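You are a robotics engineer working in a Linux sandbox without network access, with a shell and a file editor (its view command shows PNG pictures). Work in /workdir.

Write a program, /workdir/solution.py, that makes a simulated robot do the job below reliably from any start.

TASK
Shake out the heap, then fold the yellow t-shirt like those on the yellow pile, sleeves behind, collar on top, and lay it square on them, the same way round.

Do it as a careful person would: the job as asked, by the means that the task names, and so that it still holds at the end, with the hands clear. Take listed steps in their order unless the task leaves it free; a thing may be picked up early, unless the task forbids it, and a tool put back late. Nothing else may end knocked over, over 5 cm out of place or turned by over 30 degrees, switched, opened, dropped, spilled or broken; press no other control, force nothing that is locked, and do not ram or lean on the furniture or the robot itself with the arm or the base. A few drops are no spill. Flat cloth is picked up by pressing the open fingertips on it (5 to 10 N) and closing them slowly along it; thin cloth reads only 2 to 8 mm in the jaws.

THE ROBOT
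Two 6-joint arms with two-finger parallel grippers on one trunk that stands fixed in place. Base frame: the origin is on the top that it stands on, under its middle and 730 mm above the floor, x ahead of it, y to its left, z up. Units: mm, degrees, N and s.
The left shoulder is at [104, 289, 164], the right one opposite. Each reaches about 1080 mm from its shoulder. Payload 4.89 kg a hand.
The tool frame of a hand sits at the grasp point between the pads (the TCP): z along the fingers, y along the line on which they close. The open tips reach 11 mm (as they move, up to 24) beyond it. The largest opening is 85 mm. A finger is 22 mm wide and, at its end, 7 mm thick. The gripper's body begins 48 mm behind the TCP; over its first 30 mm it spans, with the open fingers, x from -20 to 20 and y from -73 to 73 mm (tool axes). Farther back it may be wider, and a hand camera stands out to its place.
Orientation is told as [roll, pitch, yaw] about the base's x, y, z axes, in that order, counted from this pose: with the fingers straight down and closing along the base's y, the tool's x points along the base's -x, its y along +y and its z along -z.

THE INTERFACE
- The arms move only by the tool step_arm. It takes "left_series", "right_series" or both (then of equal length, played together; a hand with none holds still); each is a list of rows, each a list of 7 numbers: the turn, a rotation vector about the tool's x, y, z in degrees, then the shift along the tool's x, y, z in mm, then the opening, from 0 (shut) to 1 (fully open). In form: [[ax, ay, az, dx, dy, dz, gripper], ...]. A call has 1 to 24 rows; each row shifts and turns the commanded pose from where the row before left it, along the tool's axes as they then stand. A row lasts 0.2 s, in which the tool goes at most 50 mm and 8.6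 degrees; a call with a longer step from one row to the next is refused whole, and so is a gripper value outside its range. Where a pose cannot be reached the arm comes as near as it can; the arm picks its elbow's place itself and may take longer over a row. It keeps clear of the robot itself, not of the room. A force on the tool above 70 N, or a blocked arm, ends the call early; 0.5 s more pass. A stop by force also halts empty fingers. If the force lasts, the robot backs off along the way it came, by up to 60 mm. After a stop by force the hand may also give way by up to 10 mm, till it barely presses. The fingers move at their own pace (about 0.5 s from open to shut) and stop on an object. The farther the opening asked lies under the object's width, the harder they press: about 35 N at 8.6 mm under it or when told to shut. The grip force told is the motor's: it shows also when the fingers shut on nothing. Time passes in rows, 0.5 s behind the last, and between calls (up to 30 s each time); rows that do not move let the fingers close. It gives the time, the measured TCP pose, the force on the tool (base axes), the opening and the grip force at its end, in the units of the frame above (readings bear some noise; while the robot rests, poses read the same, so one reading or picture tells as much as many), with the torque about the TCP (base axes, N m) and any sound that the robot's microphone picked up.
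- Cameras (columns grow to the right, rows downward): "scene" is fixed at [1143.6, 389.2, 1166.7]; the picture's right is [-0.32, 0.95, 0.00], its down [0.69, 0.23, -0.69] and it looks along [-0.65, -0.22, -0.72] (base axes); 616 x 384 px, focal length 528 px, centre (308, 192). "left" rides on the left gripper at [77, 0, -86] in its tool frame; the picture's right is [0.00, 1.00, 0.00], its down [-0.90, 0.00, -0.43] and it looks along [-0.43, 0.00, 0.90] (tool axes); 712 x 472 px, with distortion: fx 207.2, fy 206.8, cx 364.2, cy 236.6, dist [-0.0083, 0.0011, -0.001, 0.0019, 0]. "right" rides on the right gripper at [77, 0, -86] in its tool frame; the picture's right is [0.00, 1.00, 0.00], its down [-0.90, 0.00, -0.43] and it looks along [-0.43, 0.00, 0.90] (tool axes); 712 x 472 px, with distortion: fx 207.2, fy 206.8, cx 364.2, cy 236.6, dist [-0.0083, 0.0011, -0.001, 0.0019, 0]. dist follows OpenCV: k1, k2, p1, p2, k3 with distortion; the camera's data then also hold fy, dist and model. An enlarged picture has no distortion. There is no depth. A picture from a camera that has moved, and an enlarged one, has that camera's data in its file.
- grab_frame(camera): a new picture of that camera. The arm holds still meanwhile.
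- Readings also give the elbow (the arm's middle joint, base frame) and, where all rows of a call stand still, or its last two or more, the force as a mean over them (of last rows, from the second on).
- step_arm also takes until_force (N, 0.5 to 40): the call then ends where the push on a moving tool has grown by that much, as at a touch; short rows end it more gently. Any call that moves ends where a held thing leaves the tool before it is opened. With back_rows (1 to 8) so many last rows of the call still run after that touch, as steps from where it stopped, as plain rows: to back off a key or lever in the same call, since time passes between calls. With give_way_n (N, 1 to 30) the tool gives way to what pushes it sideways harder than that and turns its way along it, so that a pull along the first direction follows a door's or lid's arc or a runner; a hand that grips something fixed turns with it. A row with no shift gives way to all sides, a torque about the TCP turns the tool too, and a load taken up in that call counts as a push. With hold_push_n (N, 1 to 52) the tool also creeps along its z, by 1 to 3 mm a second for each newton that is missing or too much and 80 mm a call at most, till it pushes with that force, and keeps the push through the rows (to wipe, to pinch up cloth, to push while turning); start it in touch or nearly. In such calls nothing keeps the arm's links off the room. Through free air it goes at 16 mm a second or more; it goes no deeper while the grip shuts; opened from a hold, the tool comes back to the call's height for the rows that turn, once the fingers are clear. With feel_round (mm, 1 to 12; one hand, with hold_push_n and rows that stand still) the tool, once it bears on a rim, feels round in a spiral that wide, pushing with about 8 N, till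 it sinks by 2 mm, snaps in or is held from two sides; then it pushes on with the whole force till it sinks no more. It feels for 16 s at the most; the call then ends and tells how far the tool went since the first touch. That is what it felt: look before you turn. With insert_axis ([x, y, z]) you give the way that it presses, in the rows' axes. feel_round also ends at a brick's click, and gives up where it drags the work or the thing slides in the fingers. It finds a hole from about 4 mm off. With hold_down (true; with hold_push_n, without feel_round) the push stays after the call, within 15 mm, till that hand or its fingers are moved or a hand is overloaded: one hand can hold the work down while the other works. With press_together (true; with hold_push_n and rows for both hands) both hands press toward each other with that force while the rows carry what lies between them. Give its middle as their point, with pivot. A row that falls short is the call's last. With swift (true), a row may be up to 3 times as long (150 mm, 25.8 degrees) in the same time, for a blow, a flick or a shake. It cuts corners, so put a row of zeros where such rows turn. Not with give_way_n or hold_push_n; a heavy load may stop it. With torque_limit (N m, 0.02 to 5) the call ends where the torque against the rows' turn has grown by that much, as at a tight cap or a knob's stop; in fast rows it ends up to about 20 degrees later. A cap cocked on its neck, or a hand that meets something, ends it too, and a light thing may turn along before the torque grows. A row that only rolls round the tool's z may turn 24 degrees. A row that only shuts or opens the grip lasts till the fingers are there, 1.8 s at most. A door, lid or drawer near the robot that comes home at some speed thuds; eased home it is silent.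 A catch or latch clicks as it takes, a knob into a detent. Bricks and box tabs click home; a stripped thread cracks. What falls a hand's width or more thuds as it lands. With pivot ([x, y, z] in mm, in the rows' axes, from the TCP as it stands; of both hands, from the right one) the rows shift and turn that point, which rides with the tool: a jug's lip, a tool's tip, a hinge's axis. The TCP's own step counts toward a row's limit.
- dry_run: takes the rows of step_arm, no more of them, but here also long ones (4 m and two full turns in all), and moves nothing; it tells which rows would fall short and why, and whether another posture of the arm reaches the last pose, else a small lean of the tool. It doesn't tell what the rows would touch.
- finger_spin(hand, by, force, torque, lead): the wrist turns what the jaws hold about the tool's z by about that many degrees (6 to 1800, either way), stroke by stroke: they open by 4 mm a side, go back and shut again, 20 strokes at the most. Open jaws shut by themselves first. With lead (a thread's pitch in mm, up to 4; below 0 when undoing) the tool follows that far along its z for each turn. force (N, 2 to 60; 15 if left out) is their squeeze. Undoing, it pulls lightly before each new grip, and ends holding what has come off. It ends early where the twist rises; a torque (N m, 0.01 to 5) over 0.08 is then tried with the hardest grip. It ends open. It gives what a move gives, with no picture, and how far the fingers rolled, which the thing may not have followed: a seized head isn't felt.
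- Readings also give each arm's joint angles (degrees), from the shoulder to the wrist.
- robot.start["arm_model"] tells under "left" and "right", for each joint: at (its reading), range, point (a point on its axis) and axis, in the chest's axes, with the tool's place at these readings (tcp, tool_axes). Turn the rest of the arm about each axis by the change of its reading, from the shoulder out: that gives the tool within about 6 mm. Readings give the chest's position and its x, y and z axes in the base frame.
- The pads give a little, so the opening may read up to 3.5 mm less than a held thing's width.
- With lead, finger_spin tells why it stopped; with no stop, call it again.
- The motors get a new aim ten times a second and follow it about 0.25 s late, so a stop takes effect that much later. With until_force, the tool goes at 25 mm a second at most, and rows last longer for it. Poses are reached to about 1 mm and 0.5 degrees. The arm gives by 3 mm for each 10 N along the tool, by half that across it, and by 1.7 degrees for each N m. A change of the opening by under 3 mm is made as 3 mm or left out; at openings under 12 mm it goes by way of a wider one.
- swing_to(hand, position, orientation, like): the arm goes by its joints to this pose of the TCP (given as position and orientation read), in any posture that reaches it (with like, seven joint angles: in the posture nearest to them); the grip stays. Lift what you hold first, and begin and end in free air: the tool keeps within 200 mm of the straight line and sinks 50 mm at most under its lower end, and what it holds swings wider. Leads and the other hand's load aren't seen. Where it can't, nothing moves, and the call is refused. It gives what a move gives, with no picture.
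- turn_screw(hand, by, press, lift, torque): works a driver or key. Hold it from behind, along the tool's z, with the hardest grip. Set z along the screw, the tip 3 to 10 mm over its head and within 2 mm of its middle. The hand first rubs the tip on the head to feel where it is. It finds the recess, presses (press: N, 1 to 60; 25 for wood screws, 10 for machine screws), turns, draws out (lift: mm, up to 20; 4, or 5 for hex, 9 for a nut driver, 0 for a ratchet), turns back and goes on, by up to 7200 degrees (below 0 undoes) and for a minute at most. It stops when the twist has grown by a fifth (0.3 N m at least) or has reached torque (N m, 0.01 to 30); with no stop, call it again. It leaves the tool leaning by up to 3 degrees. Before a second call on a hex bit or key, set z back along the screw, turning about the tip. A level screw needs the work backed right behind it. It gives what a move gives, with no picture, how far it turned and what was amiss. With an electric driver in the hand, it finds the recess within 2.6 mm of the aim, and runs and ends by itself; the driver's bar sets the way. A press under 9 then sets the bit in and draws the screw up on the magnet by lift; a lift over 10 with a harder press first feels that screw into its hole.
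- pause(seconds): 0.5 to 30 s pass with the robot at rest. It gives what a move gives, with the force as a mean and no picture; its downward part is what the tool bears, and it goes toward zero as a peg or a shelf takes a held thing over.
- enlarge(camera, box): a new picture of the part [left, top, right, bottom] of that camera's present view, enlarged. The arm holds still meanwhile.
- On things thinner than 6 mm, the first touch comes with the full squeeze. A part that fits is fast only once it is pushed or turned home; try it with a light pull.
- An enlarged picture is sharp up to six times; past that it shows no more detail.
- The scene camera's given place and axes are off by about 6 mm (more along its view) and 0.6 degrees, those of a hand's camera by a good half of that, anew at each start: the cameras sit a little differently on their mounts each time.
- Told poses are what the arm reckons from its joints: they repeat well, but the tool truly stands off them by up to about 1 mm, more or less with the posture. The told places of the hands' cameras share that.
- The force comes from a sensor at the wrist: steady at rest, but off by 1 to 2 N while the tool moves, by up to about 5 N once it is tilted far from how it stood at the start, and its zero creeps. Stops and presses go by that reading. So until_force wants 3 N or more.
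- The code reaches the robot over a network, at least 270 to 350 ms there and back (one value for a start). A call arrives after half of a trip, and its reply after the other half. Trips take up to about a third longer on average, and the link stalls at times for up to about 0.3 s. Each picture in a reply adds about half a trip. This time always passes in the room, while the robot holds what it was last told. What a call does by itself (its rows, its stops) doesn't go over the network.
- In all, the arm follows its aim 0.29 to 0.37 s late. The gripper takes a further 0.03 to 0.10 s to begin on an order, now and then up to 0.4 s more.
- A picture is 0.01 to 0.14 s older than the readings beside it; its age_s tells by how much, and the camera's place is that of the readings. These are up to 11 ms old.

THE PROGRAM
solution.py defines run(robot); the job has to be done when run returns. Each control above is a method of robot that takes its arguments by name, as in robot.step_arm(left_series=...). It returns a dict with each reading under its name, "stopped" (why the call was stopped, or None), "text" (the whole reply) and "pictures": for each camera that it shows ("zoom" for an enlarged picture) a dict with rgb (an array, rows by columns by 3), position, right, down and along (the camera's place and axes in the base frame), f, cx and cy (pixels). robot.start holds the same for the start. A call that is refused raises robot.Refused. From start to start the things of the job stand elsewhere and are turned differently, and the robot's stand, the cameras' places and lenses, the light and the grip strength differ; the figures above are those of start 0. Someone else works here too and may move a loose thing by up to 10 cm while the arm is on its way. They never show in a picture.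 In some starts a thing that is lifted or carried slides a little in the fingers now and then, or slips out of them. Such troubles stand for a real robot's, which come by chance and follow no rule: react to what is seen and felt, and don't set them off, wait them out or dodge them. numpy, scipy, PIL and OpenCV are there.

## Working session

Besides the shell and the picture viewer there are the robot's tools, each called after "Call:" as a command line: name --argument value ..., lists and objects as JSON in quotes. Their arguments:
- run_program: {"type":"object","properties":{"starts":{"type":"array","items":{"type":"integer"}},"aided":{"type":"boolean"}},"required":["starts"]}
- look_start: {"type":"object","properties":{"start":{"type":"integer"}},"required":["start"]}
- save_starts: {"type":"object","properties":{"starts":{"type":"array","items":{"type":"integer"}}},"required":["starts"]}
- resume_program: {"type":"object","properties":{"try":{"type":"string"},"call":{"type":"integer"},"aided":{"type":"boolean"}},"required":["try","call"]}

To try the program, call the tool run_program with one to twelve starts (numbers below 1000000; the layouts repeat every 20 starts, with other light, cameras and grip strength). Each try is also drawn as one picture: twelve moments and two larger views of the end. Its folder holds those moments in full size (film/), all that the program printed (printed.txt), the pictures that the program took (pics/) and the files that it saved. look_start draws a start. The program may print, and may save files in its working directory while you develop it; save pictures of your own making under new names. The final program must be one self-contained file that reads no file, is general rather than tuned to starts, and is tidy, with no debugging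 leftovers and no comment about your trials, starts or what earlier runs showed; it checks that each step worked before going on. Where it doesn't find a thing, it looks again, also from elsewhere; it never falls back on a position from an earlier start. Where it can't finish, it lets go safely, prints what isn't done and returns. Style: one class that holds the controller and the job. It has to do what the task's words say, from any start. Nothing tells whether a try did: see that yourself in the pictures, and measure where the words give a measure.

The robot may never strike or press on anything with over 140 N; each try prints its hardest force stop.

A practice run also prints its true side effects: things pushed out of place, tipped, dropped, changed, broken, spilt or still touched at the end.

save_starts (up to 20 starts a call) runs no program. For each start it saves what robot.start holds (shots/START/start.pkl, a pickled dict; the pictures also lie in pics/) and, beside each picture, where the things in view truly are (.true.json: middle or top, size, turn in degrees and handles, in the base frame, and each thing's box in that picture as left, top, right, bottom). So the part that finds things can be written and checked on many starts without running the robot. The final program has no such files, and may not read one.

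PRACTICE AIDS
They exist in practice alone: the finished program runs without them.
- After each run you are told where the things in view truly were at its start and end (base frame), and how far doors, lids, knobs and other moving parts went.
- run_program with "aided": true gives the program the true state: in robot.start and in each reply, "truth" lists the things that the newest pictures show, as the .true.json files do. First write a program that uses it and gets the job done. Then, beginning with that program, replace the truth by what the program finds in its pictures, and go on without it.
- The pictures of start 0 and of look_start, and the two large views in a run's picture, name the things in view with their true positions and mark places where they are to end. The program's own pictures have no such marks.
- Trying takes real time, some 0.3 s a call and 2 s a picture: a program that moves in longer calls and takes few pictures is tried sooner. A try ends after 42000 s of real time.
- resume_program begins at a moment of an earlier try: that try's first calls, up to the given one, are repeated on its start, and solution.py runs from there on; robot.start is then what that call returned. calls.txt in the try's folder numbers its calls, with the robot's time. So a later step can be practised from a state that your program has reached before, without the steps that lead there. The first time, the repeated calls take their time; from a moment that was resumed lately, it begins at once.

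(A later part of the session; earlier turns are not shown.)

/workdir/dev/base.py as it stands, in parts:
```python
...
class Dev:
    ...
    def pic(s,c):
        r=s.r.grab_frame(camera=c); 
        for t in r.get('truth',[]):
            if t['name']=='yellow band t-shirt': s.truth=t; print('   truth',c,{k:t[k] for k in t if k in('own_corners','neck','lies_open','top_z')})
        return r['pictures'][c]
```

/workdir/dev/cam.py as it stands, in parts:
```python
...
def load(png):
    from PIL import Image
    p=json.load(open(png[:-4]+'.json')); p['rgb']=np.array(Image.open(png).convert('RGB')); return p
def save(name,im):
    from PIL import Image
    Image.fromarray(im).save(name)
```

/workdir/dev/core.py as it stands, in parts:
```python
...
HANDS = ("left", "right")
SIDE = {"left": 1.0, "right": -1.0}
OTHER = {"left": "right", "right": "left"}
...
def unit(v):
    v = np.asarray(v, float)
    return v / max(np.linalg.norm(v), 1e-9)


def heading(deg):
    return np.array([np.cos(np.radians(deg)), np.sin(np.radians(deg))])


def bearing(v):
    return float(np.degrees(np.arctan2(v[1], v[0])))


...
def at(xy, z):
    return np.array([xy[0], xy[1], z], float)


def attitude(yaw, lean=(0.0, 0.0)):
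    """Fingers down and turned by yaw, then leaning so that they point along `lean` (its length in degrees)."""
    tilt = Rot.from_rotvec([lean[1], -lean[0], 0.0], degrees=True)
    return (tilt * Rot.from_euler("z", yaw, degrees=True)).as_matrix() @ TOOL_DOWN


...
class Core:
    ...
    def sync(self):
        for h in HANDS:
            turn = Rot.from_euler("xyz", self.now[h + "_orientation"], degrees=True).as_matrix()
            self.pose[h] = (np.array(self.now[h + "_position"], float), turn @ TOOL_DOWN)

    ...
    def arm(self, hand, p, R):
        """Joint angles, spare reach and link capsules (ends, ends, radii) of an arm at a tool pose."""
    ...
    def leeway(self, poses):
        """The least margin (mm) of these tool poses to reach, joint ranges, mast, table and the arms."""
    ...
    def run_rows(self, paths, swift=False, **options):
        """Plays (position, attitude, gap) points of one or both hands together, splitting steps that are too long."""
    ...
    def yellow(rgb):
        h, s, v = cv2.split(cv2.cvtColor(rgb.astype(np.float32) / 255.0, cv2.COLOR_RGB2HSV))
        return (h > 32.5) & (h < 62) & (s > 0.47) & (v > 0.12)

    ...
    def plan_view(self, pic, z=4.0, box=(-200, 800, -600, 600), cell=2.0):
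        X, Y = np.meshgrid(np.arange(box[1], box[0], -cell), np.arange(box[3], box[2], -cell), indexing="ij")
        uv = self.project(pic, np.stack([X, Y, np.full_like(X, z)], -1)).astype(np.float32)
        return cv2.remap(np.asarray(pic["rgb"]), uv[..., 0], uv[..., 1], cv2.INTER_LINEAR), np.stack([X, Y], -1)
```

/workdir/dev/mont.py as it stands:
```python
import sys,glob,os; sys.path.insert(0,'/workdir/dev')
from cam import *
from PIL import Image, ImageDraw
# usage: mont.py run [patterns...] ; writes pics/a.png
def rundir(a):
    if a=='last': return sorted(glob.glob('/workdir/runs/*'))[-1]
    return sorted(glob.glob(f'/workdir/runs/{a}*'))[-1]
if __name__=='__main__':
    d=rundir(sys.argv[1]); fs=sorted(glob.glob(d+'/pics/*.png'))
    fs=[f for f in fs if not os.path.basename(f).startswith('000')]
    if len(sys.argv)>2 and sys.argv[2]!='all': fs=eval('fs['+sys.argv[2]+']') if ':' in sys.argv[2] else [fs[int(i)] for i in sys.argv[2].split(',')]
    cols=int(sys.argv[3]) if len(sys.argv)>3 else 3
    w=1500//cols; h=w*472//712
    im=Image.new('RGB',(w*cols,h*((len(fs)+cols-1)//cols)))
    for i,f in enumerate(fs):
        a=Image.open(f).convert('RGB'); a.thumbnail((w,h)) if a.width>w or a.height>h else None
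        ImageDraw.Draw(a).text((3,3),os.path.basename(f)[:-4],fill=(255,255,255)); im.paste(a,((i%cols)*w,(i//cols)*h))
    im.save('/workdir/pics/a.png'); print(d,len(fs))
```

```bash
cd /workdir; cat > dev/exp.py <<'E'
import sys,time,pickle; sys.path.insert(0,'/workdir/dev')
from core import *
from PIL import Image
def reach(gap):
    return 11+57*(np.sqrt(1-(gap/114-0.1045)**2)-0.766)
class Exp(Core):
    def __init__(s,robot):
        super().__init__(robot); s.f=open('log.txt','w'); s.t0=time.time(); s.truth=None; s.k=0; s.see()
    def say(s,*a):
        print(*[np.round(x).astype(int).tolist() if isinstance(x,np.ndarray) else round(x,1) if isinstance(x,float) else x for x in a],file=s.f,flush=True)
    def log(s,tag):
        n=s.now; s.say(f"[{time.time()-s.t0:.0f}|{n['t']}]",tag,'STOP '+n['stopped'][:70] if n['stopped'] else '',*[f"{h[0]}{np.round(n[h+'_position']).astype(int).tolist()} F{n[h+'_contact_force']} g{n[h+'_finger_gap']}/{n[h+'_finger_force']}".replace(', ',',') for h in HANDS])
    def see(s):
        for t in s.now.get('truth',[]):
            if t['name']=='yellow band t-shirt':
                s.truth=t; s.say('   truth',np.array(t['own_corners']),np.array(t['neck']),t['lies_open'])
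    def grab(s,c):
        p=super().grab(c); s.see(); return p
    def rows(s,tag,paths,**k):
        ok=s.run_rows(paths,**k); s.log(tag+('' if ok else ' SHORT')); return ok
    def best(s,h,p,yaws,leans=((0,0),),other=None,frm=None):
        frm=s.pose[h] if frm is None else frm
        q0=s.arm(h,*frm)[0]; out=[]
        for lean in leans:
            for yaw in yaws:
                R=attitude(yaw,lean); ps={h:(p,R)}
                if other: ps[OTHER[h]]=other
                m=s.leeway(ps); q=s.arm(h,p,R)[0]
                out.append((min(m,30)*10-abs(q[5]-q0[5])*0.5-np.linalg.norm(lean)*1.5,m,s.why,R))
        o=max(out,key=lambda a:a[0])
        if o[1]<15: s.say('   tight',h,p,o[1],o[2])
        return o[3]
    def outward(s,h,p,angles):
        e=unit(p[:2]-s.base[h]); return [e*a for a in angles]
    def yaw(s,h):
        y=s.pose[h][1][:,1]; return bearing(y)-90
    def look_pose(s,h,xy,z=330):
        # camera straight above xy
        y0=bearing(np.asarray(xy)-s.base[h])-SIDE[h]*-15
        R=attitude(y0,-25.5*heading(y0)); return at(xy,z)-R@np.array([77,0,-86.]),R
    def save_view(s,im,marks=()):
        im=im.copy()
        for m in marks: cv2.circle(im,(int((600-m[1])/2),int((800-m[0])/2)),4,(255,0,255),1)
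        Image.fromarray(im).save(f'view{s.k:02d}.png'); s.k+=1
    def blob(s,pic,near=None):
        im,XY=s.plan_view(pic); m=s.yellow(im).astype(np.uint8)
        m=cv2.morphologyEx(m,cv2.MORPH_OPEN,np.ones((3,3),np.uint8))
        n,lab,st,_=cv2.connectedComponentsWithStats(m)
        k=1+np.argmax(st[1:,4]); return im,XY[lab==k]
    def pinch(s,goals,gap=60,press=7,pre=None):
        paths={}
        for h,(xy,R) in goals.items():
            paths[h]=[(at(xy,reach(gap)+z),R,gap) for z in (90,45,20,10)]
        for h,p in (pre or {}).items(): paths[h]=p
        s.rows('approach',paths,swift=False)
        paths={}
        for h in goals:
            p,R=s.pose[h]; gs=[gap]*4+list(np.arange(gap-12,0,-12))+[0,0]
            paths[h]=[(p+R[:,0]*0.3*(i%2),R,g) for i,g in enumerate(gs,1)]
        s.rows('pinch',paths,hold_push_n=press); s.sync()
    def lift_shake_lay(s,h,x=280,top=760):
        sg=SIDE[h]; o=OTHER[h]; p0,R0=s.pose[h]; y=s.yaw(h)
        hi=np.array([x,-sg*120,top]); lean=s.outward(h,hi,[60])[0]
        yw=bearing(hi[:2]-s.base[h]); Rh=attitude(yw,lean)
        po,Ro=s.pose[o]
        away=(np.array([400,-sg*430,300.]),attitude(sg*10),85)
        s.say('   leeway',s.leeway({h:(hi,Rh),o:away[:2]}),s.why)
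        s.rows('lift',{h:[(p0+[0,0,45],R0,0),(at(p0[:2]*0.5+hi[:2]*0.5,300),attitude(yw,lean*0.3),0),(hi,Rh,0)],o:[(po+[0,0,60],Ro,85),away]})
        side=np.array([0,40.,0])
        s.rows('shake',{h:[(hi+v,Rh,0) for v in ([0,0,-110],[0,0,0],[0,0,-110],[0,0,0],[0,0,-110],[0,0,0],[0,0,0],[0,0,0])]},swift=True)
        s.grab(o); s.grab('scene')
        lo=np.array([x+40,sg*300,300.]); Rl=attitude(-sg*10,s.outward(h,lo,[20])[0])
        lp=s.look_pose(o,(x,-sg*130))
        s.say('   leeway',s.leeway({h:(lo,Rl),o:lp}),s.why)
        s.rows('lay',{h:[(lo,Rl,0)],o:[(*lp,85)]})
        im,P=s.blob(s.grab(o))
        d=unit(np.array([x,-sg*120])-lo[:2]); t=P@d; tip=P[t>t.max()-6].mean(0)
        near=P[np.linalg.norm(P-tip,axis=1)<45].mean(0); ax=unit(tip-near)
        g=tip-ax*20; s.say('   tip',tip,'L',float(np.linalg.norm(tip-lo[:2])+lo[2])); s.save_view(im,[tip,g])
        return g,ax
E
cat > solution.py <<'E'
import sys; sys.path.insert(0,'/workdir/dev')
from exp import *
def run(robot):
    s=Exp(robot); t=s.truth; c=np.array(t['centre'][:2]); rng=np.random.default_rng(int(c[0]*7+abs(c[1])))
    h='right'
    mode={338:0,352:1,348:2,386:3,248:4,279:5}[int(c[0])]
    s.say('mode',mode)
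    s.rows('start',{'left':[(np.array([450,480,330.]),attitude(0),85)],'right':[(at(c,260),attitude(45),85)]},swift=True)
    if mode in (0,1,2):
        g=c+rng.normal(0,20,2); R=s.best(h,at(g,60),[45,90,0][mode:mode+1]); z=[75,60,45][mode]
        s.rows('heap',{h:[(at(g,170),R,85),(at(g,z),R,85)]+[(at(g,z+0.3*i),R,v) for i,v in enumerate([60,30,0,0],1)]})
    else:
        e=np.array(t['own_corners'][[2,3,2][mode-3]][:2]); ax=unit(e-c)
        if mode==5: e=np.array(t['neck'][:2]); ax=unit(e-c)
        g=e-ax*10; R=s.best(h,at(g,20),[bearing(ax),bearing(ax)+180,bearing(ax)+90,bearing(ax)-90]); s.pinch({h:(g,R)})
    for k in range(2):
        g,ax=s.lift_shake_lay(h); o=OTHER[h]
        R=s.best(o,at(g,20),[bearing(ax),bearing(ax)+180]); s.pinch({o:(g,R)})
        s.grab(o)
        if k==0:
            p,R=s.pose[h]; p2=np.array([280,SIDE[h]*250,120.])
            s.rows('release',{h:[(p2,R,0),(p2+[0,0,1],R,85),(p2+[0,0,2],R,85),(p2+[0,0,3],R,85)]})
        h=o
    # both hold: stretch
    A={k:np.array([300,SIDE[k]*290,520.]) for k in HANDS}
    s.rows('raise',{k:[(s.pose[k][0]+[0,0,45],s.pose[k][1],0),(A[k],attitude(-SIDE[k]*30,(0,-SIDE[k]*20)),0)] for k in HANDS})
    s.grab('scene'); s.grab('left')
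    s.rows('stretch',{k:[(A[k]+[0,SIDE[k]*70,0],s.pose[k][1],0)] for k in HANDS},until_force=3); s.sync()
    s.grab('scene'); s.grab('left'); s.grab('right')
E
```

```text
(no output)
```

Call:
run_program --starts '[0,1,2,3,4,5]' --aided true

```text
start 0: the program crashed; ended at 41 s after 18 calls; force stops 1, the hardest at 70 N; side effects: wj tee on the floor; picture: runs/007_start0/film.png
truly, at the start (base frame, mm): yellow band t-shirt middle [338.0, 51.0, 35.0], its own corners (two of the hem, then the upper outer ends) [[266.0, 15.0, 2.0], [323.0, 68.0, 1.0], [402.0, -27.0, 1.0], [250.0, 84.0, 3.0]], the middle of its top edge [445.0, 51.0, 2.0], 17% lying open
truly, at the end (base frame, mm): yellow band t-shirt middle [402.0, -393.0, -711.0], its own corners (two of the hem, then the upper outer ends) [[272.0, -511.0, -716.0], [338.0, -357.0, -724.0], [370.0, -434.0, -718.0], [455.0, -513.0, -697.0]], the middle of its top edge [554.0, -389.0, -716.0], 35% lying open
Traceback (most recent call last):
  File "solution.py", line 17, in run
    g,ax=s.lift_shake_lay(h); o=OTHER[h]
         ~~~~~~~~~~~~~~~~^^^
  File "/workdir/dev/exp.py", line 76, in lift_shake_lay
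    im,P=s.blob(s.grab(o))
         ~~~~~~^^^^^^^^^^^
  File "/workdir/dev/exp.py", line 49, in blob
    k=1+np.argmax(st[1:,4]); return im,XY[lab==k]
        ~~~~~~~~~^^^^^^^^^^
ValueError: attempt to get argmax of an empty sequence

start 1: the program ran to its end; ended at 77 s after 28 calls; force stops 1, the hardest at 120 N; side effects: none; picture: runs/007_start1/film.png
truly, at the start (base frame, mm): yellow band t-shirt middle [352.0, 51.0, 35.0], its own corners (two of the hem, then the upper outer ends) [[293.0, -4.0, 2.0], [332.0, 63.0, 1.0], [434.0, -5.0, 1.0], [257.0, 57.0, 3.0]], the middle of its top edge [453.0, 82.0, 2.0], 17% lying open
truly, at the end (base frame, mm): yellow band t-shirt middle [322.0, -303.0, 25.0], its own corners (two of the hem, then the upper outer ends) [[212.0, -321.0, 2.0], [279.0, -348.0, 1.0], [342.0, -280.0, 1.0], [293.0, -224.0, 1.0]], the middle of its top edge [322.0, -276.0, 8.0], 15% lying open

start 2: the program ran to its end; ended at 80 s after 29 calls; force stops 1, the hardest at 105 N; side effects: none; picture: runs/007_start2/film.png
truly, at the start (base frame, mm): yellow band t-shirt middle [348.0, 211.0, 35.0], its own corners (two of the hem, then the upper outer ends) [[291.0, 154.0, 2.0], [329.0, 223.0, 1.0], [432.0, 156.0, 1.0], [254.0, 215.0, 3.0]], the middle of its top edge [449.0, 244.0, 2.0], 17% lying open
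truly, at the end (base frame, mm): yellow band t-shirt middle [337.0, -245.0, 30.0], its own corners (two of the hem, then the upper outer ends) [[281.0, -231.0, 5.0], [334.0, -201.0, 60.0], [374.0, -312.0, -1.0], [266.0, -252.0, 2.0]], the middle of its top edge [342.0, -220.0, 8.0], 17% lying open

start 3: the program ran to its end; ended at 61 s after 29 calls; force stops 0; side effects: wj tee on the floor; picture: runs/007_start3/film.png
truly, at the start (base frame, mm): yellow band t-shirt middle [386.0, 165.0, 35.0], its own corners (two of the hem, then the upper outer ends) [[318.0, 121.0, 2.0], [369.0, 181.0, 1.0], [457.0, 94.0, 1.0], [294.0, 189.0, 3.0]], the middle of its top edge [492.0, 176.0, 2.0], 17% lying open
truly, at the end (base frame, mm): yellow band t-shirt middle [396.0, -363.0, -709.0], its own corners (two of the hem, then the upper outer ends) [[276.0, -350.0, -699.0], [295.0, -255.0, -670.0], [408.0, -279.0, -705.0], [497.0, -546.0, -718.0]], the middle of its top edge [510.0, -378.0, -702.0], 32% lying open

start 4: the program crashed; ended at 47 s after 20 calls; force stops 0; side effects: wj tee on the floor; picture: runs/007_start4/film.png
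truly, at the start (base frame, mm): yellow band t-shirt middle [248.0, 34.0, 35.0], its own corners (two of the hem, then the upper outer ends) [[197.0, -28.0, 2.0], [227.0, 44.0, 1.0], [337.0, -12.0, 1.0], [153.0, 28.0, 3.0]], the middle of its top edge [345.0, 77.0, 2.0], 17% lying open
truly, at the end (base frame, mm): yellow band t-shirt middle [403.0, -371.0, -705.0], its own corners (two of the hem, then the upper outer ends) [[448.0, -270.0, -708.0], [481.0, -437.0, -718.0], [515.0, -368.0, -694.0], [271.0, -358.0, -676.0]], the middle of its top edge [380.0, -486.0, -728.0], 23% lying open
Traceback (most recent call last):
  File "solution.py", line 17, in run
    g,ax=s.lift_shake_lay(h); o=OTHER[h]
         ~~~~~~~~~~~~~~~~^^^
  File "/workdir/dev/exp.py", line 76, in lift_shake_lay
    im,P=s.blob(s.grab(o))
         ~~~~~~^^^^^^^^^^^
  File "/workdir/dev/exp.py", line 49, in blob
    k=1+np.argmax(st[1:,4]); return im,XY[lab==k]
        ~~~~~~~~~^^^^^^^^^^
ValueError: attempt to get argmax of an empty sequence

start 5: the program ran to its end; ended at 59 s after 29 calls; force stops 0; side effects: wj tee on the floor; picture: runs/007_start5/film.png
truly, at the start (base frame, mm): yellow band t-shirt middle [279.0, 225.0, 35.0], its own corners (two of the hem, then the upper outer ends) [[232.0, 159.0, 2.0], [257.0, 233.0, 1.0], [371.0, 186.0, 1.0], [185.0, 213.0, 3.0]], the middle of its top edge [373.0, 275.0, 2.0], 17% lying open
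truly, at the end (base frame, mm): yellow band t-shirt middle [373.0, -364.0, -712.0], its own corners (two of the hem, then the upper outer ends) [[423.0, -528.0, -728.0], [418.0, -353.0, -687.0], [234.0, -418.0, -729.0], [497.0, -302.0, -713.0]], the middle of its top edge [442.0, -289.0, -728.0], 30% lying open
```

```bash
cd /workdir; ls runs/007_start0; cat runs/007_start0/log.txt
```

```text
calls.txt
film
film.png
log.txt
pics
printed.txt
solution.py
view00.png
   truth [[266, 15, 2], [323, 68, 1], [402, -27, 1], [250, 84, 3]] [445, 51, 2] 0.2
mode 0
[3|2.3] start  l[451,480,330] F[0.5,-0.2,0.0] g85.3/0.0 r[339,51,259] F[0.0,-0.8,0.3] g85.3/0.0
[209|12.3] heap  l[451,480,330] F[0.2,-0.3,0.2] g85.3/0.1 r[330,31,76] F[0.4,0.2,0.8] g8.4/28.3
   leeway 78.7 right self
[341|17.4] lift  l[400,430,300] F[0.0,0.7,1.3] g85.3/0.1 r[280,119,759] F[-0.9,-1.1,-0.2] g8.0/27.5
[411|19.9] shake  l[400,430,300] F[0.0,-0.8,0.8] g85.3/0.1 r[280,120,760] F[-0.9,-1.7,0.2] g8.0/27.4
   truth [[297, 133, 583], [293, 170, 662], [356, 200, 527], [227, 145, 510]] [287, 213, 552] 0.1
   truth [[294, 133, 582], [292, 170, 661], [357, 200, 527], [224, 146, 511]] [286, 213, 552] 0.1
   leeway 78.6 right reach
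[520|24.7] lay  l[306,110,219] F[0.1,-0.2,1.9] g85.3/0.1 r[320,-301,299] F[-0.6,-0.2,0.0] g8.0/26.6
   truth [[275, -335, 124], [330, -296, 178], [388, -324, 26], [274, -274, 32]] [361, -268, 58] 0.1
   tip [351, -299] L 330.8
   tight left [362, -316, 20] -18.0 arms
[594|28.1] approach SHORT  l[354,-242,128] F[0.1,0.8,1.2] g60.3/0.1 r[320,-301,299] F[0.2,-2.2,0.5] g8.0/26.7
[691|32.1] pinch SHORT  l[353,-242,112] F[0.4,0.3,1.8] g0.0/25.8 r[320,-300,299] F[-0.3,-1.6,-0.2] g8.0/27.1
   truth [[265, -333, 126], [335, -317, 179], [383, -360, 31], [272, -302, 29]] [377, -296, 59] 0.1
[730|33.8] release SHORT  l[353,-241,112] F[0.4,0.8,0.8] g0.0/25.3 r[318,-298,289] F[-0.6,-1.9,0.6] g8.0/26.4
   leeway 78.7 left self
[757|35.2] lift SHORT STOP stopped in row 3 (left hand): the arm was blocked (arm near the other  l[354,-242,139] F[-0.2,-0.7,0.9] g0.0/25.5 r[317,-297,321] F[-0.7,-0.5,1.2] g85.3/0.2
[777|36.4] shake SHORT STOP stopped in row 2 (right hand): the force on the tool passed its limit  l[352,-238,150] F[0.1,-0.3,0.5] g0.0/24.9 r[317,-296,321] F[-0.3,-2.3,1.5] g85.3/0.0
   truth [[272, -511, -716], [338, -357, -724], [370, -434, -718], [455, -513, -697]] [554, -389, -716] 0.3
   truth [[272, -511, -716], [338, -357, -724], [370, -434, -718], [455, -513, -697]] [554, -389, -716] 0.3
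   leeway 78.6 left reach
[795|40.8] lay  l[320,300,299] F[0.2,-1.5,0.4] g0.0/25.3 r[305,-110,219] F[1.1,0.7,1.4] g85.3/0.1
   truth [[272, -511, -716], [338, -357, -724], [370, -434, -718], [455, -513, -697]] [554, -389, -716] 0.3
```

```bash
cd /workdir; for s in 1 2 3 4 5; do echo == $s; grep -v leeway runs/007_start$s/log.txt | sed 's/F\[[^]]*\]//g' | head -22 | uniq| cut -c1-150; done; python3 - <<'E'
from PIL import Image
import glob
im=Image.new('RGB',(1500,3*312*2//2+312))
for i,s in enumerate(range(6)):
    fs=sorted(glob.glob(f'/workdir/runs/007_start{s}/pics/*.png')); fs=[f for f in fs if '000_' not in f]
    sc=[f for f in fs if 'scene' in f][0]; l=fs[fs.index(sc)+1]
    a=Image.open(sc).resize((500,312)); b=Image.open(l).resize((500,312))
    im.paste(a,((i%3)*500,(i//3)*624)); im.paste(b,((i%3)*500,(i//3)*624+312))
im.save('/workdir/pics/a.png')
E
```

```text
== 1
   truth [[293, -4, 2], [332, 63, 1], [434, -5, 1], [257, 57, 3]] [453, 82, 2] 0.2
mode 1
[3|2.1] start  l[451,479,330]  g85.2/0.0 r[354,50,260]  g85.2/0.0
[179|12.6] heap  l[451,479,330]  g85.2/0.0 r[287,46,61]  g4.5/27.0
[285|17.9] lift  l[400,430,300]  g85.2/0.0 r[280,120,760]  g3.9/27.0
[338|20.5] shake  l[400,430,300]  g85.2/0.0 r[280,120,760]  g3.9/27.3
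   truth [[257, 75, 504], [331, 105, 454], [326, 167, 440], [230, 164, 573]] [292, 175, 529] 0.1
   truth [[257, 75, 504], [331, 105, 454], [326, 167, 440], [229, 164, 573]] [292, 174, 529] 0.1
[436|25.2] lay  l[306,109,219]  g85.2/0.1 r[319,-300,300]  g3.9/27.0
   truth [[231, -327, 58], [281, -346, 2], [341, -276, 1], [279, -236, 102]] [318, -274, 49] 0.1
   tip [333, -281] L 322.9
   tight left [339, -300, 20] -35.2 arms
[497|28.5] approach SHORT  l[333,-221,129]  g60.3/0.0 r[319,-300,300]  g3.9/26.7
[577|32.5] pinch SHORT  l[332,-220,108]  g0.0/20.2 r[319,-300,300]  g3.9/27.0
   truth [[229, -334, 59], [280, -346, 2], [341, -278, 1], [277, -246, 94]] [313, -281, 49] 0.1
[616|34.4] release SHORT  l[332,-220,108]  g0.0/19.8 r[309,-287,252]  g3.9/26.4
[649|36.3] lift SHORT  l[333,-218,130]  g0.0/19.7 r[309,-288,264]  g84.9/0.1
[665|37.6] shake SHORT STOP stopped in row 3 (right hand): the force on the tool passed its limit  l[325,-203,223]  g0.0/19.9 r[309,-286,265]  g85.2/0
   truth [[212, -321, 2], [280, -348, 1], [341, -280, 1], [293, -224, 1]] [321, -275, 7] 0.1
[677|41.9] lay  l[321,300,300]  g0.0/20.3 r[305,-111,219]  g85.2/0.1
   truth [[212, -321, 2], [280, -348, 1], [341, -280, 1], [293, -224, 1]] [321, -275, 7] 0.1
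== 2
   truth [[291, 154, 2], [329, 223, 1], [432, 156, 1], [254, 215, 3]] [449, 244, 2] 0.2
mode 2
[2|1.4] start  l[450,480,330]  g85.2/0.0 r[347,212,260]  g85.2/0.0
[105|7.7] heap  l[450,480,330]  g85.2/0.0 r[294,201,46]  g6.8/21.4
[246|12.9] lift  l[400,430,300]  g85.2/0.1 r[279,120,760]  g6.5/19.9
[315|15.5] shake  l[400,430,300]  g85.2/0.0 r[279,120,760]  g6.5/20.0
   truth [[264, 152, 642], [269, 176, 729], [324, 179, 531], [235, 139, 584]] [290, 206, 614] 0.1
   truth [[265, 152, 642], [269, 176, 729], [324, 180, 531], [237, 140, 583]] [290, 207, 614] 0.1
[444|20.0] lay  l[305,110,219]  g85.2/0.2 r[319,-300,300]  g6.0/19.9
   truth [[312, -280, 153], [343, -266, 237], [366, -309, 27], [289, -284, 106]] [366, -266, 118] 0.1
   tip [577, 469] L 1111.0
[546|24.9] approach  l[569,451,30]  g60.4/0.0 r[319,-300,300]  g6.0/19.7
[620|28.9] pinch SHORT  l[570,451,9]  g0.0/22.2 r[319,-300,300]  g6.0/19.0
   truth [[312, -279, 153], [344, -265, 237], [368, -307, 27], [289, -282, 106]] [367, -264, 118] 0.1
[682|32.2] release  l[570,451,9]  g0.0/21.7 r[281,-250,123]  g85.2/0.0
[705|40.5] lift  l[280,-122,757]  g0.0/22.0 r[400,-430,300]  g85.2/0.1
[709|43.1] shake  l[280,-122,758]  g0.0/22.6 r[400,-430,300]  g85.2/0.1
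   truth [[281, -231, 5], [334, -200, 60], [374, -312, 0], [266, -252, 2]] [342, -220, 8] 0.2
[720|47.7] lay  l[320,300,299]  g0.0/22.5 r[306,-110,219]  g85.2/0.0
   truth [[281, -231, 5], [334, -200, 60], [374, -312, 0], [266, -252, 2]] [342, -220, 8] 0.2
   tip [370, -357] L 959.2
== 3
   truth [[318, 121, 2], [369, 181, 1], [457, 94, 1], [294, 189, 3]] [492, 176, 2] 0.2
mode 3
[4|2.1] start  l[451,480,330]  g85.2/0.1 r[386,165,260]  g85.2/0.1
[32|4.5] approach  l[451,481,330]  g85.2/0.1 r[450,101,32]  g60.4/0.9
[302|13.4] pinch  l[451,481,330]  g85.2/0.0 r[451,101,35]  g4.1/11.8
[413|18.6] lift  l[400,430,300]  g85.2/0.1 r[284,121,758]  g3.6/9.9
[458|21.3] shake  l[399,429,300]  g85.2/0.1 r[283,121,758]  g3.2/9.9
   truth [[339, 86, 559], [307, 149, 591], [375, 164, 444], [275, 80, 402]] [339, 242, 446] 0.1
   truth [[337, 86, 558], [306, 150, 591], [372, 165, 444], [273, 81, 402]] [338, 243, 446] 0.1
[532|26.1] lay  l[305,110,218]  g85.2/0.1 r[320,-300,298]  g3.2/9.7
   truth [[279, -373, 102], [332, -310, 112], [367, -306, -46], [244, -278, 1]] [411, -233, -26] 0.2
   tip [305, -249] L 353.1
   tight left [317, -265, 20] -23.1 arms
[577|29.2] approach SHORT  l[315,-202,126]  g60.4/0.0 r[320,-300,298]  g3.2/10.3
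[624|32.4] pinch SHORT  l[315,-202,109]  g0.0/26.4 r[320,-300,298]  g3.2/9.4
   truth [[281, -375, 102], [333, -311, 112], [368, -306, -46], [244, -278, 1]] [412, -233, -26] 0.2
[652|34.0] release SHORT  l[315,-202,109]  g0.0/26.5 r[320,-300,297]  g3.2/9.7
[671|35.2] lift SHORT  l[317,-199,132]  g0.0/26.7 r[320,-305,305]  g79.6/0.0
[699|38.3] shake  l[278,-121,758]  g0.0/26.8 r[320,-299,305]  g85.2/0.1
   truth [[276, -350, -699], [295, -255, -670], [408, -279, -705], [497, -546, -718]] [510, -378, -702] 0.3
[709|43.0] lay  l[319,298,298]  g0.0/26.2 r[308,-105,216]  g85.2/0.0
== 4
   truth [[197, -28, 2], [227, 44, 1], [337, -12, 1], [153, 28, 3]] [345, 77, 2] 0.2
mode 4
[2|1.6] start  l[450,480,330]  g85.0/0.1 r[248,33,260]  g85.0/0.1
[24|6.5] approach  l[450,480,330]  g85.0/0.0 r[163,28,29]  g60.5/0.4
[155|11.2] pinch  l[450,480,330]  g85.0/0.0 r[163,28,30]  g9.4/34.7
[354|18.4] lift  l[400,430,300]  g85.0/0.2 r[280,120,758]  g8.2/34.1
[423|20.9] shake  l[400,430,300]  g85.0/0.0 r[280,120,758]  g8.2/33.7
   truth [[272, 200, 496], [312, 133, 359], [235, 118, 353], [290, 142, 758]] [318, 128, 530] 0.1
   truth [[274, 200, 496], [310, 131, 359], [234, 116, 353], [290, 142, 758]] [317, 128, 530] 0.1
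[534|25.7] lay  l[306,110,219]  g85.0/0.0 r[321,-300,297]  g8.2/33.5
   truth [[323, -271, 26], [306, -242, 2], [246, -183, 1], [340, -297, 282]] [297, -333, 72] 0.1
   tip [219, -253] L 411.7
   tight left [218, -273, 20] 8.4 arms
[602|28.9] approach SHORT  l[234,-209,127]  g60.5/0.0 r[321,-300,297]  g8.2/33.0
[691|32.9] pinch SHORT  l[233,-208,105]  g0.0/26.0 r[321,-300,297]  g8.2/32.6
   truth [[324, -272, 26], [306, -242, 2], [246, -183, 1], [340, -297, 282]] [300, -325, 72] 0.1
[723|34.6] release SHORT  l[233,-207,105]  g0.0/26.2 r[321,-299,295]  g8.2/33.1
[787|38.7] lift  l[284,-120,760]  g0.0/26.0 r[399,-430,300]  g85.0/0.0
[793|41.2] shake  l[283,-119,760]  g0.0/25.9 r[399,-430,300]  g85.0/0.1
   truth [[448, -270, -708], [481, -437, -718], [515, -368, -694], [271, -358, -676]] [380, -486, -728] 0.2
[805|45.9] lay  l[322,300,298]  g0.0/25.2 r[306,-110,218]  g85.0/0.0
== 5
   truth [[232, 159, 2], [257, 233, 1], [371, 186, 1], [185, 213, 3]] [373, 275, 2] 0.2
mode 5
[3|2.2] start  l[451,480,330]  g85.1/0.0 r[280,224,261]  g85.1/0.0
[35|5.5] approach  l[451,480,330]  g85.1/0.0 r[364,270,30]  g60.1/0.0
[143|10.1] pinch  l[451,480,330]  g85.1/0.0 r[365,270,26]  g5.0/31.5
[252|14.7] lift  l[400,429,300]  g85.1/0.0 r[278,121,758]  g5.0/31.5
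[306|17.3] shake  l[400,429,300]  g85.1/0.1 r[278,121,758]  g5.0/32.2
   truth [[268, 76, 293], [253, 135, 445], [312, 167, 646], [267, 159, 475]] [286, 143, 751] 0.1
   truth [[267, 76, 293], [253, 134, 445], [312, 167, 646], [266, 159, 475]] [286, 143, 751] 0.1
[413|22.0] lay  l[305,110,219]  g85.1/0.1 r[317,-300,298]  g5.0/31.9
   truth [[232, -198, 4], [262, -264, 26], [343, -293, 185], [292, -278, 29]] [332, -294, 278] 0.1
   tip [195, -305] L 425.5
   tight left [192, -325, 20] -7.6 arms
[479|25.3] approach SHORT  l[224,-202,140]  g60.4/0.1 r[318,-300,298]  g5.0/32.2
[515|27.1] pinch  l[224,-200,130]  g60.4/0.0 r[318,-300,298]  g5.0/31.7
   truth [[232, -198, 4], [262, -264, 26], [343, -293, 185], [292, -278, 30]] [332, -294, 279] 0.1
[547|28.9] release SHORT  l[224,-200,130]  g60.4/0.1 r[316,-299,294]  g5.0/31.8
[583|30.7] lift SHORT  l[223,-201,154]  g0.0/25.7 r[319,-301,303]  g84.2/0.1
[604|34.0] shake  l[282,-119,758]  g0.0/24.9 r[317,-299,306]  g84.8/0.0
   truth [[423, -528, -728], [418, -353, -687], [234, -418, -729], [497, -302, -713]] [442, -289, -728] 0.3
[615|38.6] lay  l[319,301,299]  g0.0/24.4 r[301,-108,221]  g84.8/0.0
```

View /workdir/pics/a.png

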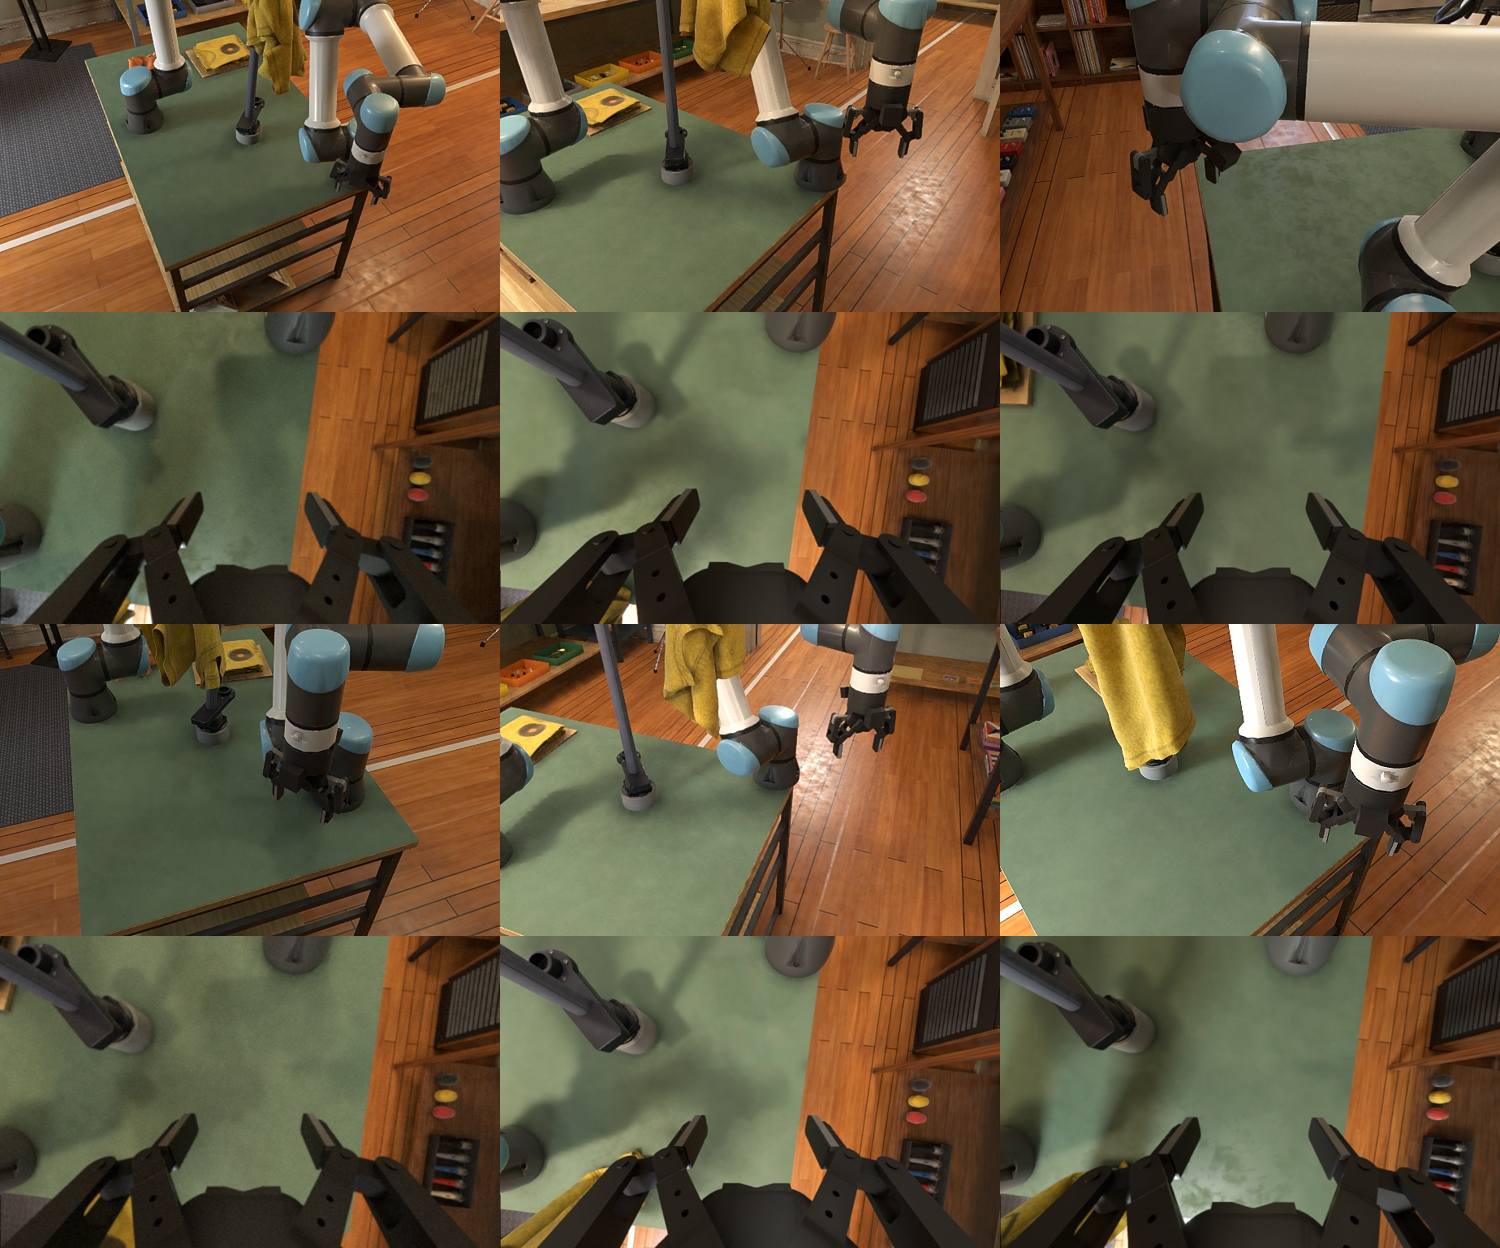

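```bash
cd /workdir; cat > solution.py <<'E'
import sys; sys.path.insert(0,'/workdir/dev')
from exp import *
def run(robot):
    s=Exp(robot)
    R=attitude(30); p=np.array([250,-230,60.])
    s.rows('start',{'left':[(np.array([450,480,330.]),attitude(0),85)],'right':[(p+[0,0,200],R,85)]},swift=True)
    s.rows('down',{'right':[(p,R,60)]})
    for d in (0.3,0.6,1.1,2.1):
        s.rows(f'close air {d}',{'right':[(p+[0,0,d*(i%2)],R,g) for i,g in enumerate([48,36,24,12,0,0],1)]})
        s.rows('open',{'right':[(p+[0,0,3],R,60),(p,R,60)]})
    s.rows('close turn',{'right':[(p,attitude(30+0.6*(i%2)),g) for i,g in enumerate([48,36,24,12,0,0],1)]})
    s.rows('open',{'right':[(p,R,60)]})
    s.rows('close 1 row',{'right':[(p,R,0)]})
    for gap in (85,60,40,20,0):
        s.rows('up',{'right':[(at(p,45),R,gap),(at(p,reach(gap)+8),R,gap)]})
        s.rows(f'touch {gap} {reach(gap):.1f}',{'right':[(at(p,reach(gap)-4),R,gap)]},until_force=5); s.say(s.now['right_position'])
    for dz in (0,-1.5,-3):
        s.rows('up',{'right':[(at(p,45),R,50),(at(p,reach(50)+8),R,50)]})
        s.rows(f'openloop {dz}',{'right':[(at(p,reach(50)+dz),R,50)]*2})
        s.rows(f'close',{'right':[(at(p,reach(g)+dz)+R[:,0]*1.1*(i%2),R,g) for i,g in enumerate([40,30,20,10,0,0],1)]})
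    s.rows('up',{'right':[(at(p,45),R,50),(at(p,reach(50)+8),R,50)]})
    s.rows(f'holdpush',{'right':[(s.pose['right'][0]+R[:,0]*1.1*(i%2),R,g) for i,g in enumerate([50,50,50,40,30,20,10,0,0],1)]},hold_push_n=7); s.sync()
    s.say(s.now['text'][:400])
    s.rows('up',{'right':[(at(p,300),R,85)]})
    # how near the controller lets the arms come
    rng=np.random.default_rng(0); res=[]
    s.rows('pose',{'left':[(np.array([300,100,300.]),attitude(-40),85)],'right':[(np.array([300,-250,300.]),attitude(40),85)]})
    for k in range(60):
        h='right'; P,Rr=s.pose[h]
        goal=np.array([rng.uniform(100,450),rng.uniform(-50,200),rng.uniform(150,450)]) if k<35 else np.array([rng.uniform(0,200),rng.uniform(-300,-50),rng.uniform(30,400)])
        Rg=attitude(rng.uniform(-60,150)); n=20
        rv=Rot.from_matrix(Rr.T@Rg).as_rotvec(degrees=True)/n; rows=[]; Rc=Rr; lw=[]
        for i in range(n):
            rows.append([*map(float,rv),*map(float,Rc.T@(goal-P)/n),1.0]); Rc=Rc@Rot.from_rotvec(rv,degrees=True).as_matrix()
            lw.append((round(s.leeway({h:(P+(goal-P)*(i+1)/n,Rc)})),s.why))
        r=robot.dry_run(right_series=rows); res.append((goal,Rg,lw,r['text'],{a:b for a,b in r.items() if a not in('text','pictures')}))
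    pickle.dump(res,open('dry.pkl','wb'))
    s.rows('pole',{'left':[(np.array([400,400,500.]),attitude(-40),85)],'right':[(np.array([420,-300,650.]),attitude(140+90,(0,0)) if False else attitude(100,(-30,35)),85)]})
    s.grab('right')
E
```

```text
(no output)
```

Call:
run_program --starts '[2]'

```text
start 2: the program ran to its end; ended at 88 s after 98 calls; force stops 2, the hardest at 114 N; side effects: none; picture: runs/008_start2/film.png
truly, at the start (base frame, mm): yellow band t-shirt middle [348.0, 211.0, 35.0], its own corners (two of the hem, then the upper outer ends) [[291.0, 154.0, 2.0], [329.0, 223.0, 1.0], [432.0, 156.0, 1.0], [254.0, 215.0, 3.0]], the middle of its top edge [449.0, 244.0, 2.0], 17% lying open
truly, at the end (base frame, mm): yellow band t-shirt middle [348.0, 211.0, 35.0], its own corners (two of the hem, then the upper outer ends) [[291.0, 154.0, 2.0], [329.0, 223.0, 1.0], [432.0, 156.0, 1.0], [254.0, 215.0, 3.0]], the middle of its top edge [449.0, 244.0, 2.0], 17% lying open
```

```bash
cd /workdir; d=$(ls -d runs/* | tail -1); sed 's/l\[[^]]*\] F\[[^]]*\] g[0-9./]* //' $d/log.txt | cut -c1-170; python3 -c "
import pickle,re
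r=pickle.load(open('$d/dry.pkl','rb'))
print(r[0][3]); print(r[0][4])
"
```

```text
[3|1.6] start  r[250,-229,259] F[0.3,0.3,0.0] g85.2/0.0
[5|3.7] down  r[250,-230,60] F[0.1,0.5,0.4] g60.0/0.0
[9|6.1] close air 0.3  r[250,-230,60] F[0.0,0.1,0.5] g0.0/25.4
[11|7.5] open  r[250,-230,60] F[0.0,0.1,0.3] g60.0/0.1
[16|10.7] close air 0.6  r[250,-230,60] F[0.0,-0.1,0.2] g0.0/25.0
[18|12.1] open  r[250,-230,60] F[-0.1,-0.3,0.2] g60.4/0.1
[22|14.3] close air 1.1  r[250,-230,60] F[0.0,-0.2,0.1] g0.0/23.7
[24|15.7] open  r[250,-230,60] F[-0.2,-0.1,0.4] g60.4/0.2
[27|17.9] close air 2.1  r[250,-230,60] F[0.0,-0.2,0.1] g0.0/24.4
[30|19.3] open  r[250,-230,60] F[0.4,-0.1,0.5] g60.0/0.0
[35|21.6] close turn  r[250,-230,60] F[0.1,-0.1,0.2] g0.0/25.0
[39|23.1] open  r[250,-230,60] F[0.5,0.0,0.4] g60.0/0.1
[42|24.9] close 1 row  r[250,-230,60] F[0.4,0.2,0.3] g0.0/24.9
[44|26.3] up  r[250,-230,19] F[0.0,0.2,0.5] g85.2/0.0
[46|27.9] touch 85 11.1 SHORT STOP stopped in row 1 (right hand): the force on the tool changed by as muc r[250,-230,11] F[-0.9,0.7,2.3] g85.7/0.4
[250.2, -229.9, 11.0]
[48|29.4] up  r[250,-230,27] F[-0.4,0.0,0.5] g60.4/0.0
[51|31.0] touch 60 19.0 SHORT STOP stopped in row 1 (right hand): the force on the tool changed by as muc r[250,-230,19] F[-0.1,-0.1,2.4] g60.4/0.0
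[249.8, -230.5, 19.1]
[53|32.4] up  r[250,-229,30] F[-0.2,0.1,0.5] g40.0/0.0
[55|33.9] touch 40 22.6 SHORT STOP stopped in row 1 (right hand): the force on the tool changed by as muc r[250,-229,23] F[0.0,0.3,0.9] g40.5/0.0
[249.9, -229.3, 22.8]
[57|35.3] up  r[250,-230,32] F[-0.1,0.5,0.5] g20.1/0.1
[59|37.0] touch 20 24.2 SHORT STOP stopped in row 1 (right hand): the force on the tool changed by as muc r[250,-230,24] F[0.1,0.2,1.3] g20.1/0.0
[249.8, -230.0, 24.2]
[62|38.4] up  r[250,-230,32] F[0.0,0.0,0.5] g0.0/23.3
[64|40.0] touch 0 24.0 SHORT STOP stopped in row 1 (right hand): the force on the tool changed by as muc r[250,-230,24] F[0.4,0.0,0.7] g0.0/23.5
[250.2, -230.2, 24.1]
[66|41.4] up  r[250,-230,29] F[-0.1,0.1,0.7] g50.3/0.1
[68|42.8] openloop 0  r[250,-230,21] F[-0.1,0.0,1.5] g50.3/0.0
[73|45.0] close  r[250,-230,24] F[-0.1,-0.1,0.1] g0.0/22.7
[77|46.4] up  r[250,-230,29] F[0.0,-0.1,1.0] g50.0/0.0
[80|47.8] openloop -1.5  r[250,-230,21] F[-1.1,-0.7,5.0] g50.0/0.1
[85|49.8] close SHORT STOP stopped in row 6 (right hand): the force on the tool passed its limit  r[250,-230,24] F[0.9,0.6,5.3] g0.3/0.0
[88|51.5] up  r[250,-230,29] F[-0.3,0.4,0.5] g49.6/0.0
[90|52.9] openloop -3  r[250,-230,21] F[-4.3,-1.8,11.3] g50.3/1.8
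[94|54.8] close SHORT STOP stopped in row 6 (right hand): the force on the tool passed its limit  r[250,-230,24] F[-0.6,0.1,0.1] g0.0/24.6
[96|56.2] up  r[250,-230,29] F[0.1,0.0,0.2] g50.0/0.0
[100|59.0] holdpush  r[250,-230,24] F[-1.8,-0.8,6.5] g0.0/24.4
t: 59.0
left_position: [449.6, 479.5, 330.4]
left_orientation: [0.0, 0.0, 0.0]
left_contact_force: [-0.3, 0.2, 0.1]
left_moment: [-0.03, -0.05, 0.01]
left_finger_gap: 85.2
left_finger_force: 0.0
left_joint angles: [-28.6, -16.6, 0.0, 106.4, 89.9, 90.0, -28.6]
left_elbow: [-43.0, 355.9, 570.8]
right_position: [249.7, -230.0, 24.1]
right_orientation: [0.0, 0.0, 29.9]
right_contact_force: [-1.8, -0.8
[104|61.2] up  r[249,-231,298] F[-0.4,0.3,-0.4] g85.2/0.1
[108|64.2] pose  r[299,-251,299] F[-0.7,0.6,0.3] g85.2/0.1
[151|87.6] pole  r[418,-300,649] F[0.6,-0.3,-1.6] g85.2/0.0
right hand would fall short: row 20 (row 20: the arm would meet the other arm; short by 6.0 mm and 2.0 degrees; no clear posture reaches the last pose from here; it does with the tool turned by [3.0, 15.0, 0.0] degrees about the base axes)
{'stopped': None, 'right hand would fall short': 'row 20 (row 20: the arm would meet the other arm; short by 6.0 mm and 2.0 degrees; no clear posture reaches the last pose from here; it does with the tool turned by [3.0, 15.0, 0.0] degrees about the base axes)'}
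```

```bash
cd /workdir; python3 -c "
import pickle,re,numpy as np
r=pickle.load(open('runs/008_start2/dry.pkl','rb'))
for g,R,lw,t,_ in r:
    m=re.search(r'\(rows? (\d+)[^:]*: ([^;)]*)',t)
    if m: k=int(m.group(1)); print(g.round(),k,lw[k-2][0],lw[k-1],m.group(2)[-30:],end=' || ')
    else: 
        if min(lw)[0]<45: print(g.round(),'ok',min(lw),end=' || ')
"; python3 dev/mont.py 008 -1 2;  python3 - <<'E'
import sys; sys.path.insert(0,'/workdir/dev')
from PIL import Image
a=Image.open('/workdir/pics/a.png'); b=Image.open('/workdir/runs/005_start0/film/11_33s.png') if False else None
import glob
f=sorted(glob.glob('/workdir/runs/007_start4/film/*'))
print(f)
a.paste(Image.open(f[5]).resize((750,468)),(750,0)); a.save('/workdir/pics/a.png')
E
```

```text
[323.  17. 162.] 20 8 (-4, 'arms') e arm would meet the other arm || [385. 178. 332.] 14 -6 (-24, 'arms') e arm would meet the other arm || [290. 184. 395.] 13 -26 (-43, 'arms') e arm would meet the other arm || [402.  85. 240.] 20 -1 (-9, 'arms') e arm would meet the other arm || [110. -19. 351.] ok (15, 'right mast') || [315.  46. 449.] 18 9 (-5, 'arms') e arm would meet the other arm || [340. 113. 357.] 16 -36 (-52, 'arms') e arm would meet the other arm || [147. 130. 308.] 19 -8 (-18, 'arms') e arm would meet the other arm || [270. 172. 430.] 14 -20 (-32, 'arms') e arm would meet the other arm || [300.  30. 328.] 20 -29 (-42, 'arms') e arm would meet the other arm || [237. 173. 218.] 14 -32 (-50, 'arms') e arm would meet the other arm || [129. 158. 386.] 18 -7 (-16, 'arms') e arm would meet the other arm || [258. 149. 219.] 15 -38 (-58, 'arms') e arm would meet the other arm || [242.  -0. 177.] ok (-3, 'arms') || [205. 118. 210.] 19 -13 (-8, 'arms') e arm would meet the other arm || [228. -24. 339.] ok (14, 'arms')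 || [254. 189. 300.] 13 -27 (-37, 'arms') e arm would meet the other arm || [317. 199. 435.] 13 -24 (-43, 'arms') e arm would meet the other arm || [365.  74. 309.] 19 -7 (-17, 'arms') e arm would meet the other arm || [245. 134. 363.] 15 -3 (-26, 'arms') e arm would meet the other arm || [140. 132. 428.] 18 6 (-6, 'arms') e arm would meet the other arm || [105. 166. 444.] 17 11 (-1, 'arms') e arm would meet the other arm || [152. 193. 417.] 16 -14 (-28, 'arms') e arm would meet the other arm || [268.   8. 391.] ok (-13, 'arms') || [193.  85. 283.] 20 -7 (-18, 'arms') e arm would meet the other arm || [114. 133. 334.] ok (5, 'arms') || [352. -46. 377.] ok (43, 'arms') || [425. -33. 402.] ok (36, 'arms') || [221.  58. 440.] 19 11 (0, 'arms') e arm would meet the other arm || [191.  10. 416.] ok (37, 'arms') || [383.  90. 237.] 18 3 (-7, 'arms') e arm would meet the other arm || [386. 107. 438.] 15 -2 (-12, 'arms') e arm would meet the other arm || [ 81. -73.  46.] ok (25, 'right mast') || [ 83. -93.  34.] ok (-5, 'right mast') || [ 155. -223.  130.] ok (40, 'right self') || [  63. -254.  356.] ok (41, 'right reach') || [ 172. -238.   82.] ok (37, 'right self') || [ 143. -258.  176.] 18 46 (38, 'right self') rm would meet the robot's body || [ 105. -278.  393.] ok (24, 'right reach') || [   1. -107.  392.] ok (40, 'right mast') || [  64. -253.  279.] ok (42, 'right reach') || [ 100. -114.   96.] ok (44, 'right mast') || [  13. -119.   62.] ok (18, 'right mast') || [ 183. -268.   57.] 20 21 (12, 'right self') rm would meet the robot's body || [ 101. -103.   64.] ok (34, 'right mast') || [ 39. -98. 211.] ok (39, 'right mast') || /workdir/runs/008_start2 1
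['/workdir/runs/007_start4/film/00_0s.png', '/workdir/runs/007_start4/film/01_6s.png', '/workdir/runs/007_start4/film/02_6s.png', '/workdir/runs/007_start4/film/03_17s.png', '/workdir/runs/007_start4/film/04_22s.png', '/workdir/runs/007_start4/film/05_29s.png', '/workdir/runs/007_start4/film/06_29s.png', '/workdir/runs/007_start4/film/07_35s.png', '/workdir/runs/007_start4/film/08_41s.png', '/workdir/runs/007_start4/film/09_42s.png', '/workdir/runs/007_start4/film/10_42s.png', '/workdir/runs/007_start4/film/11_47s.png']
```

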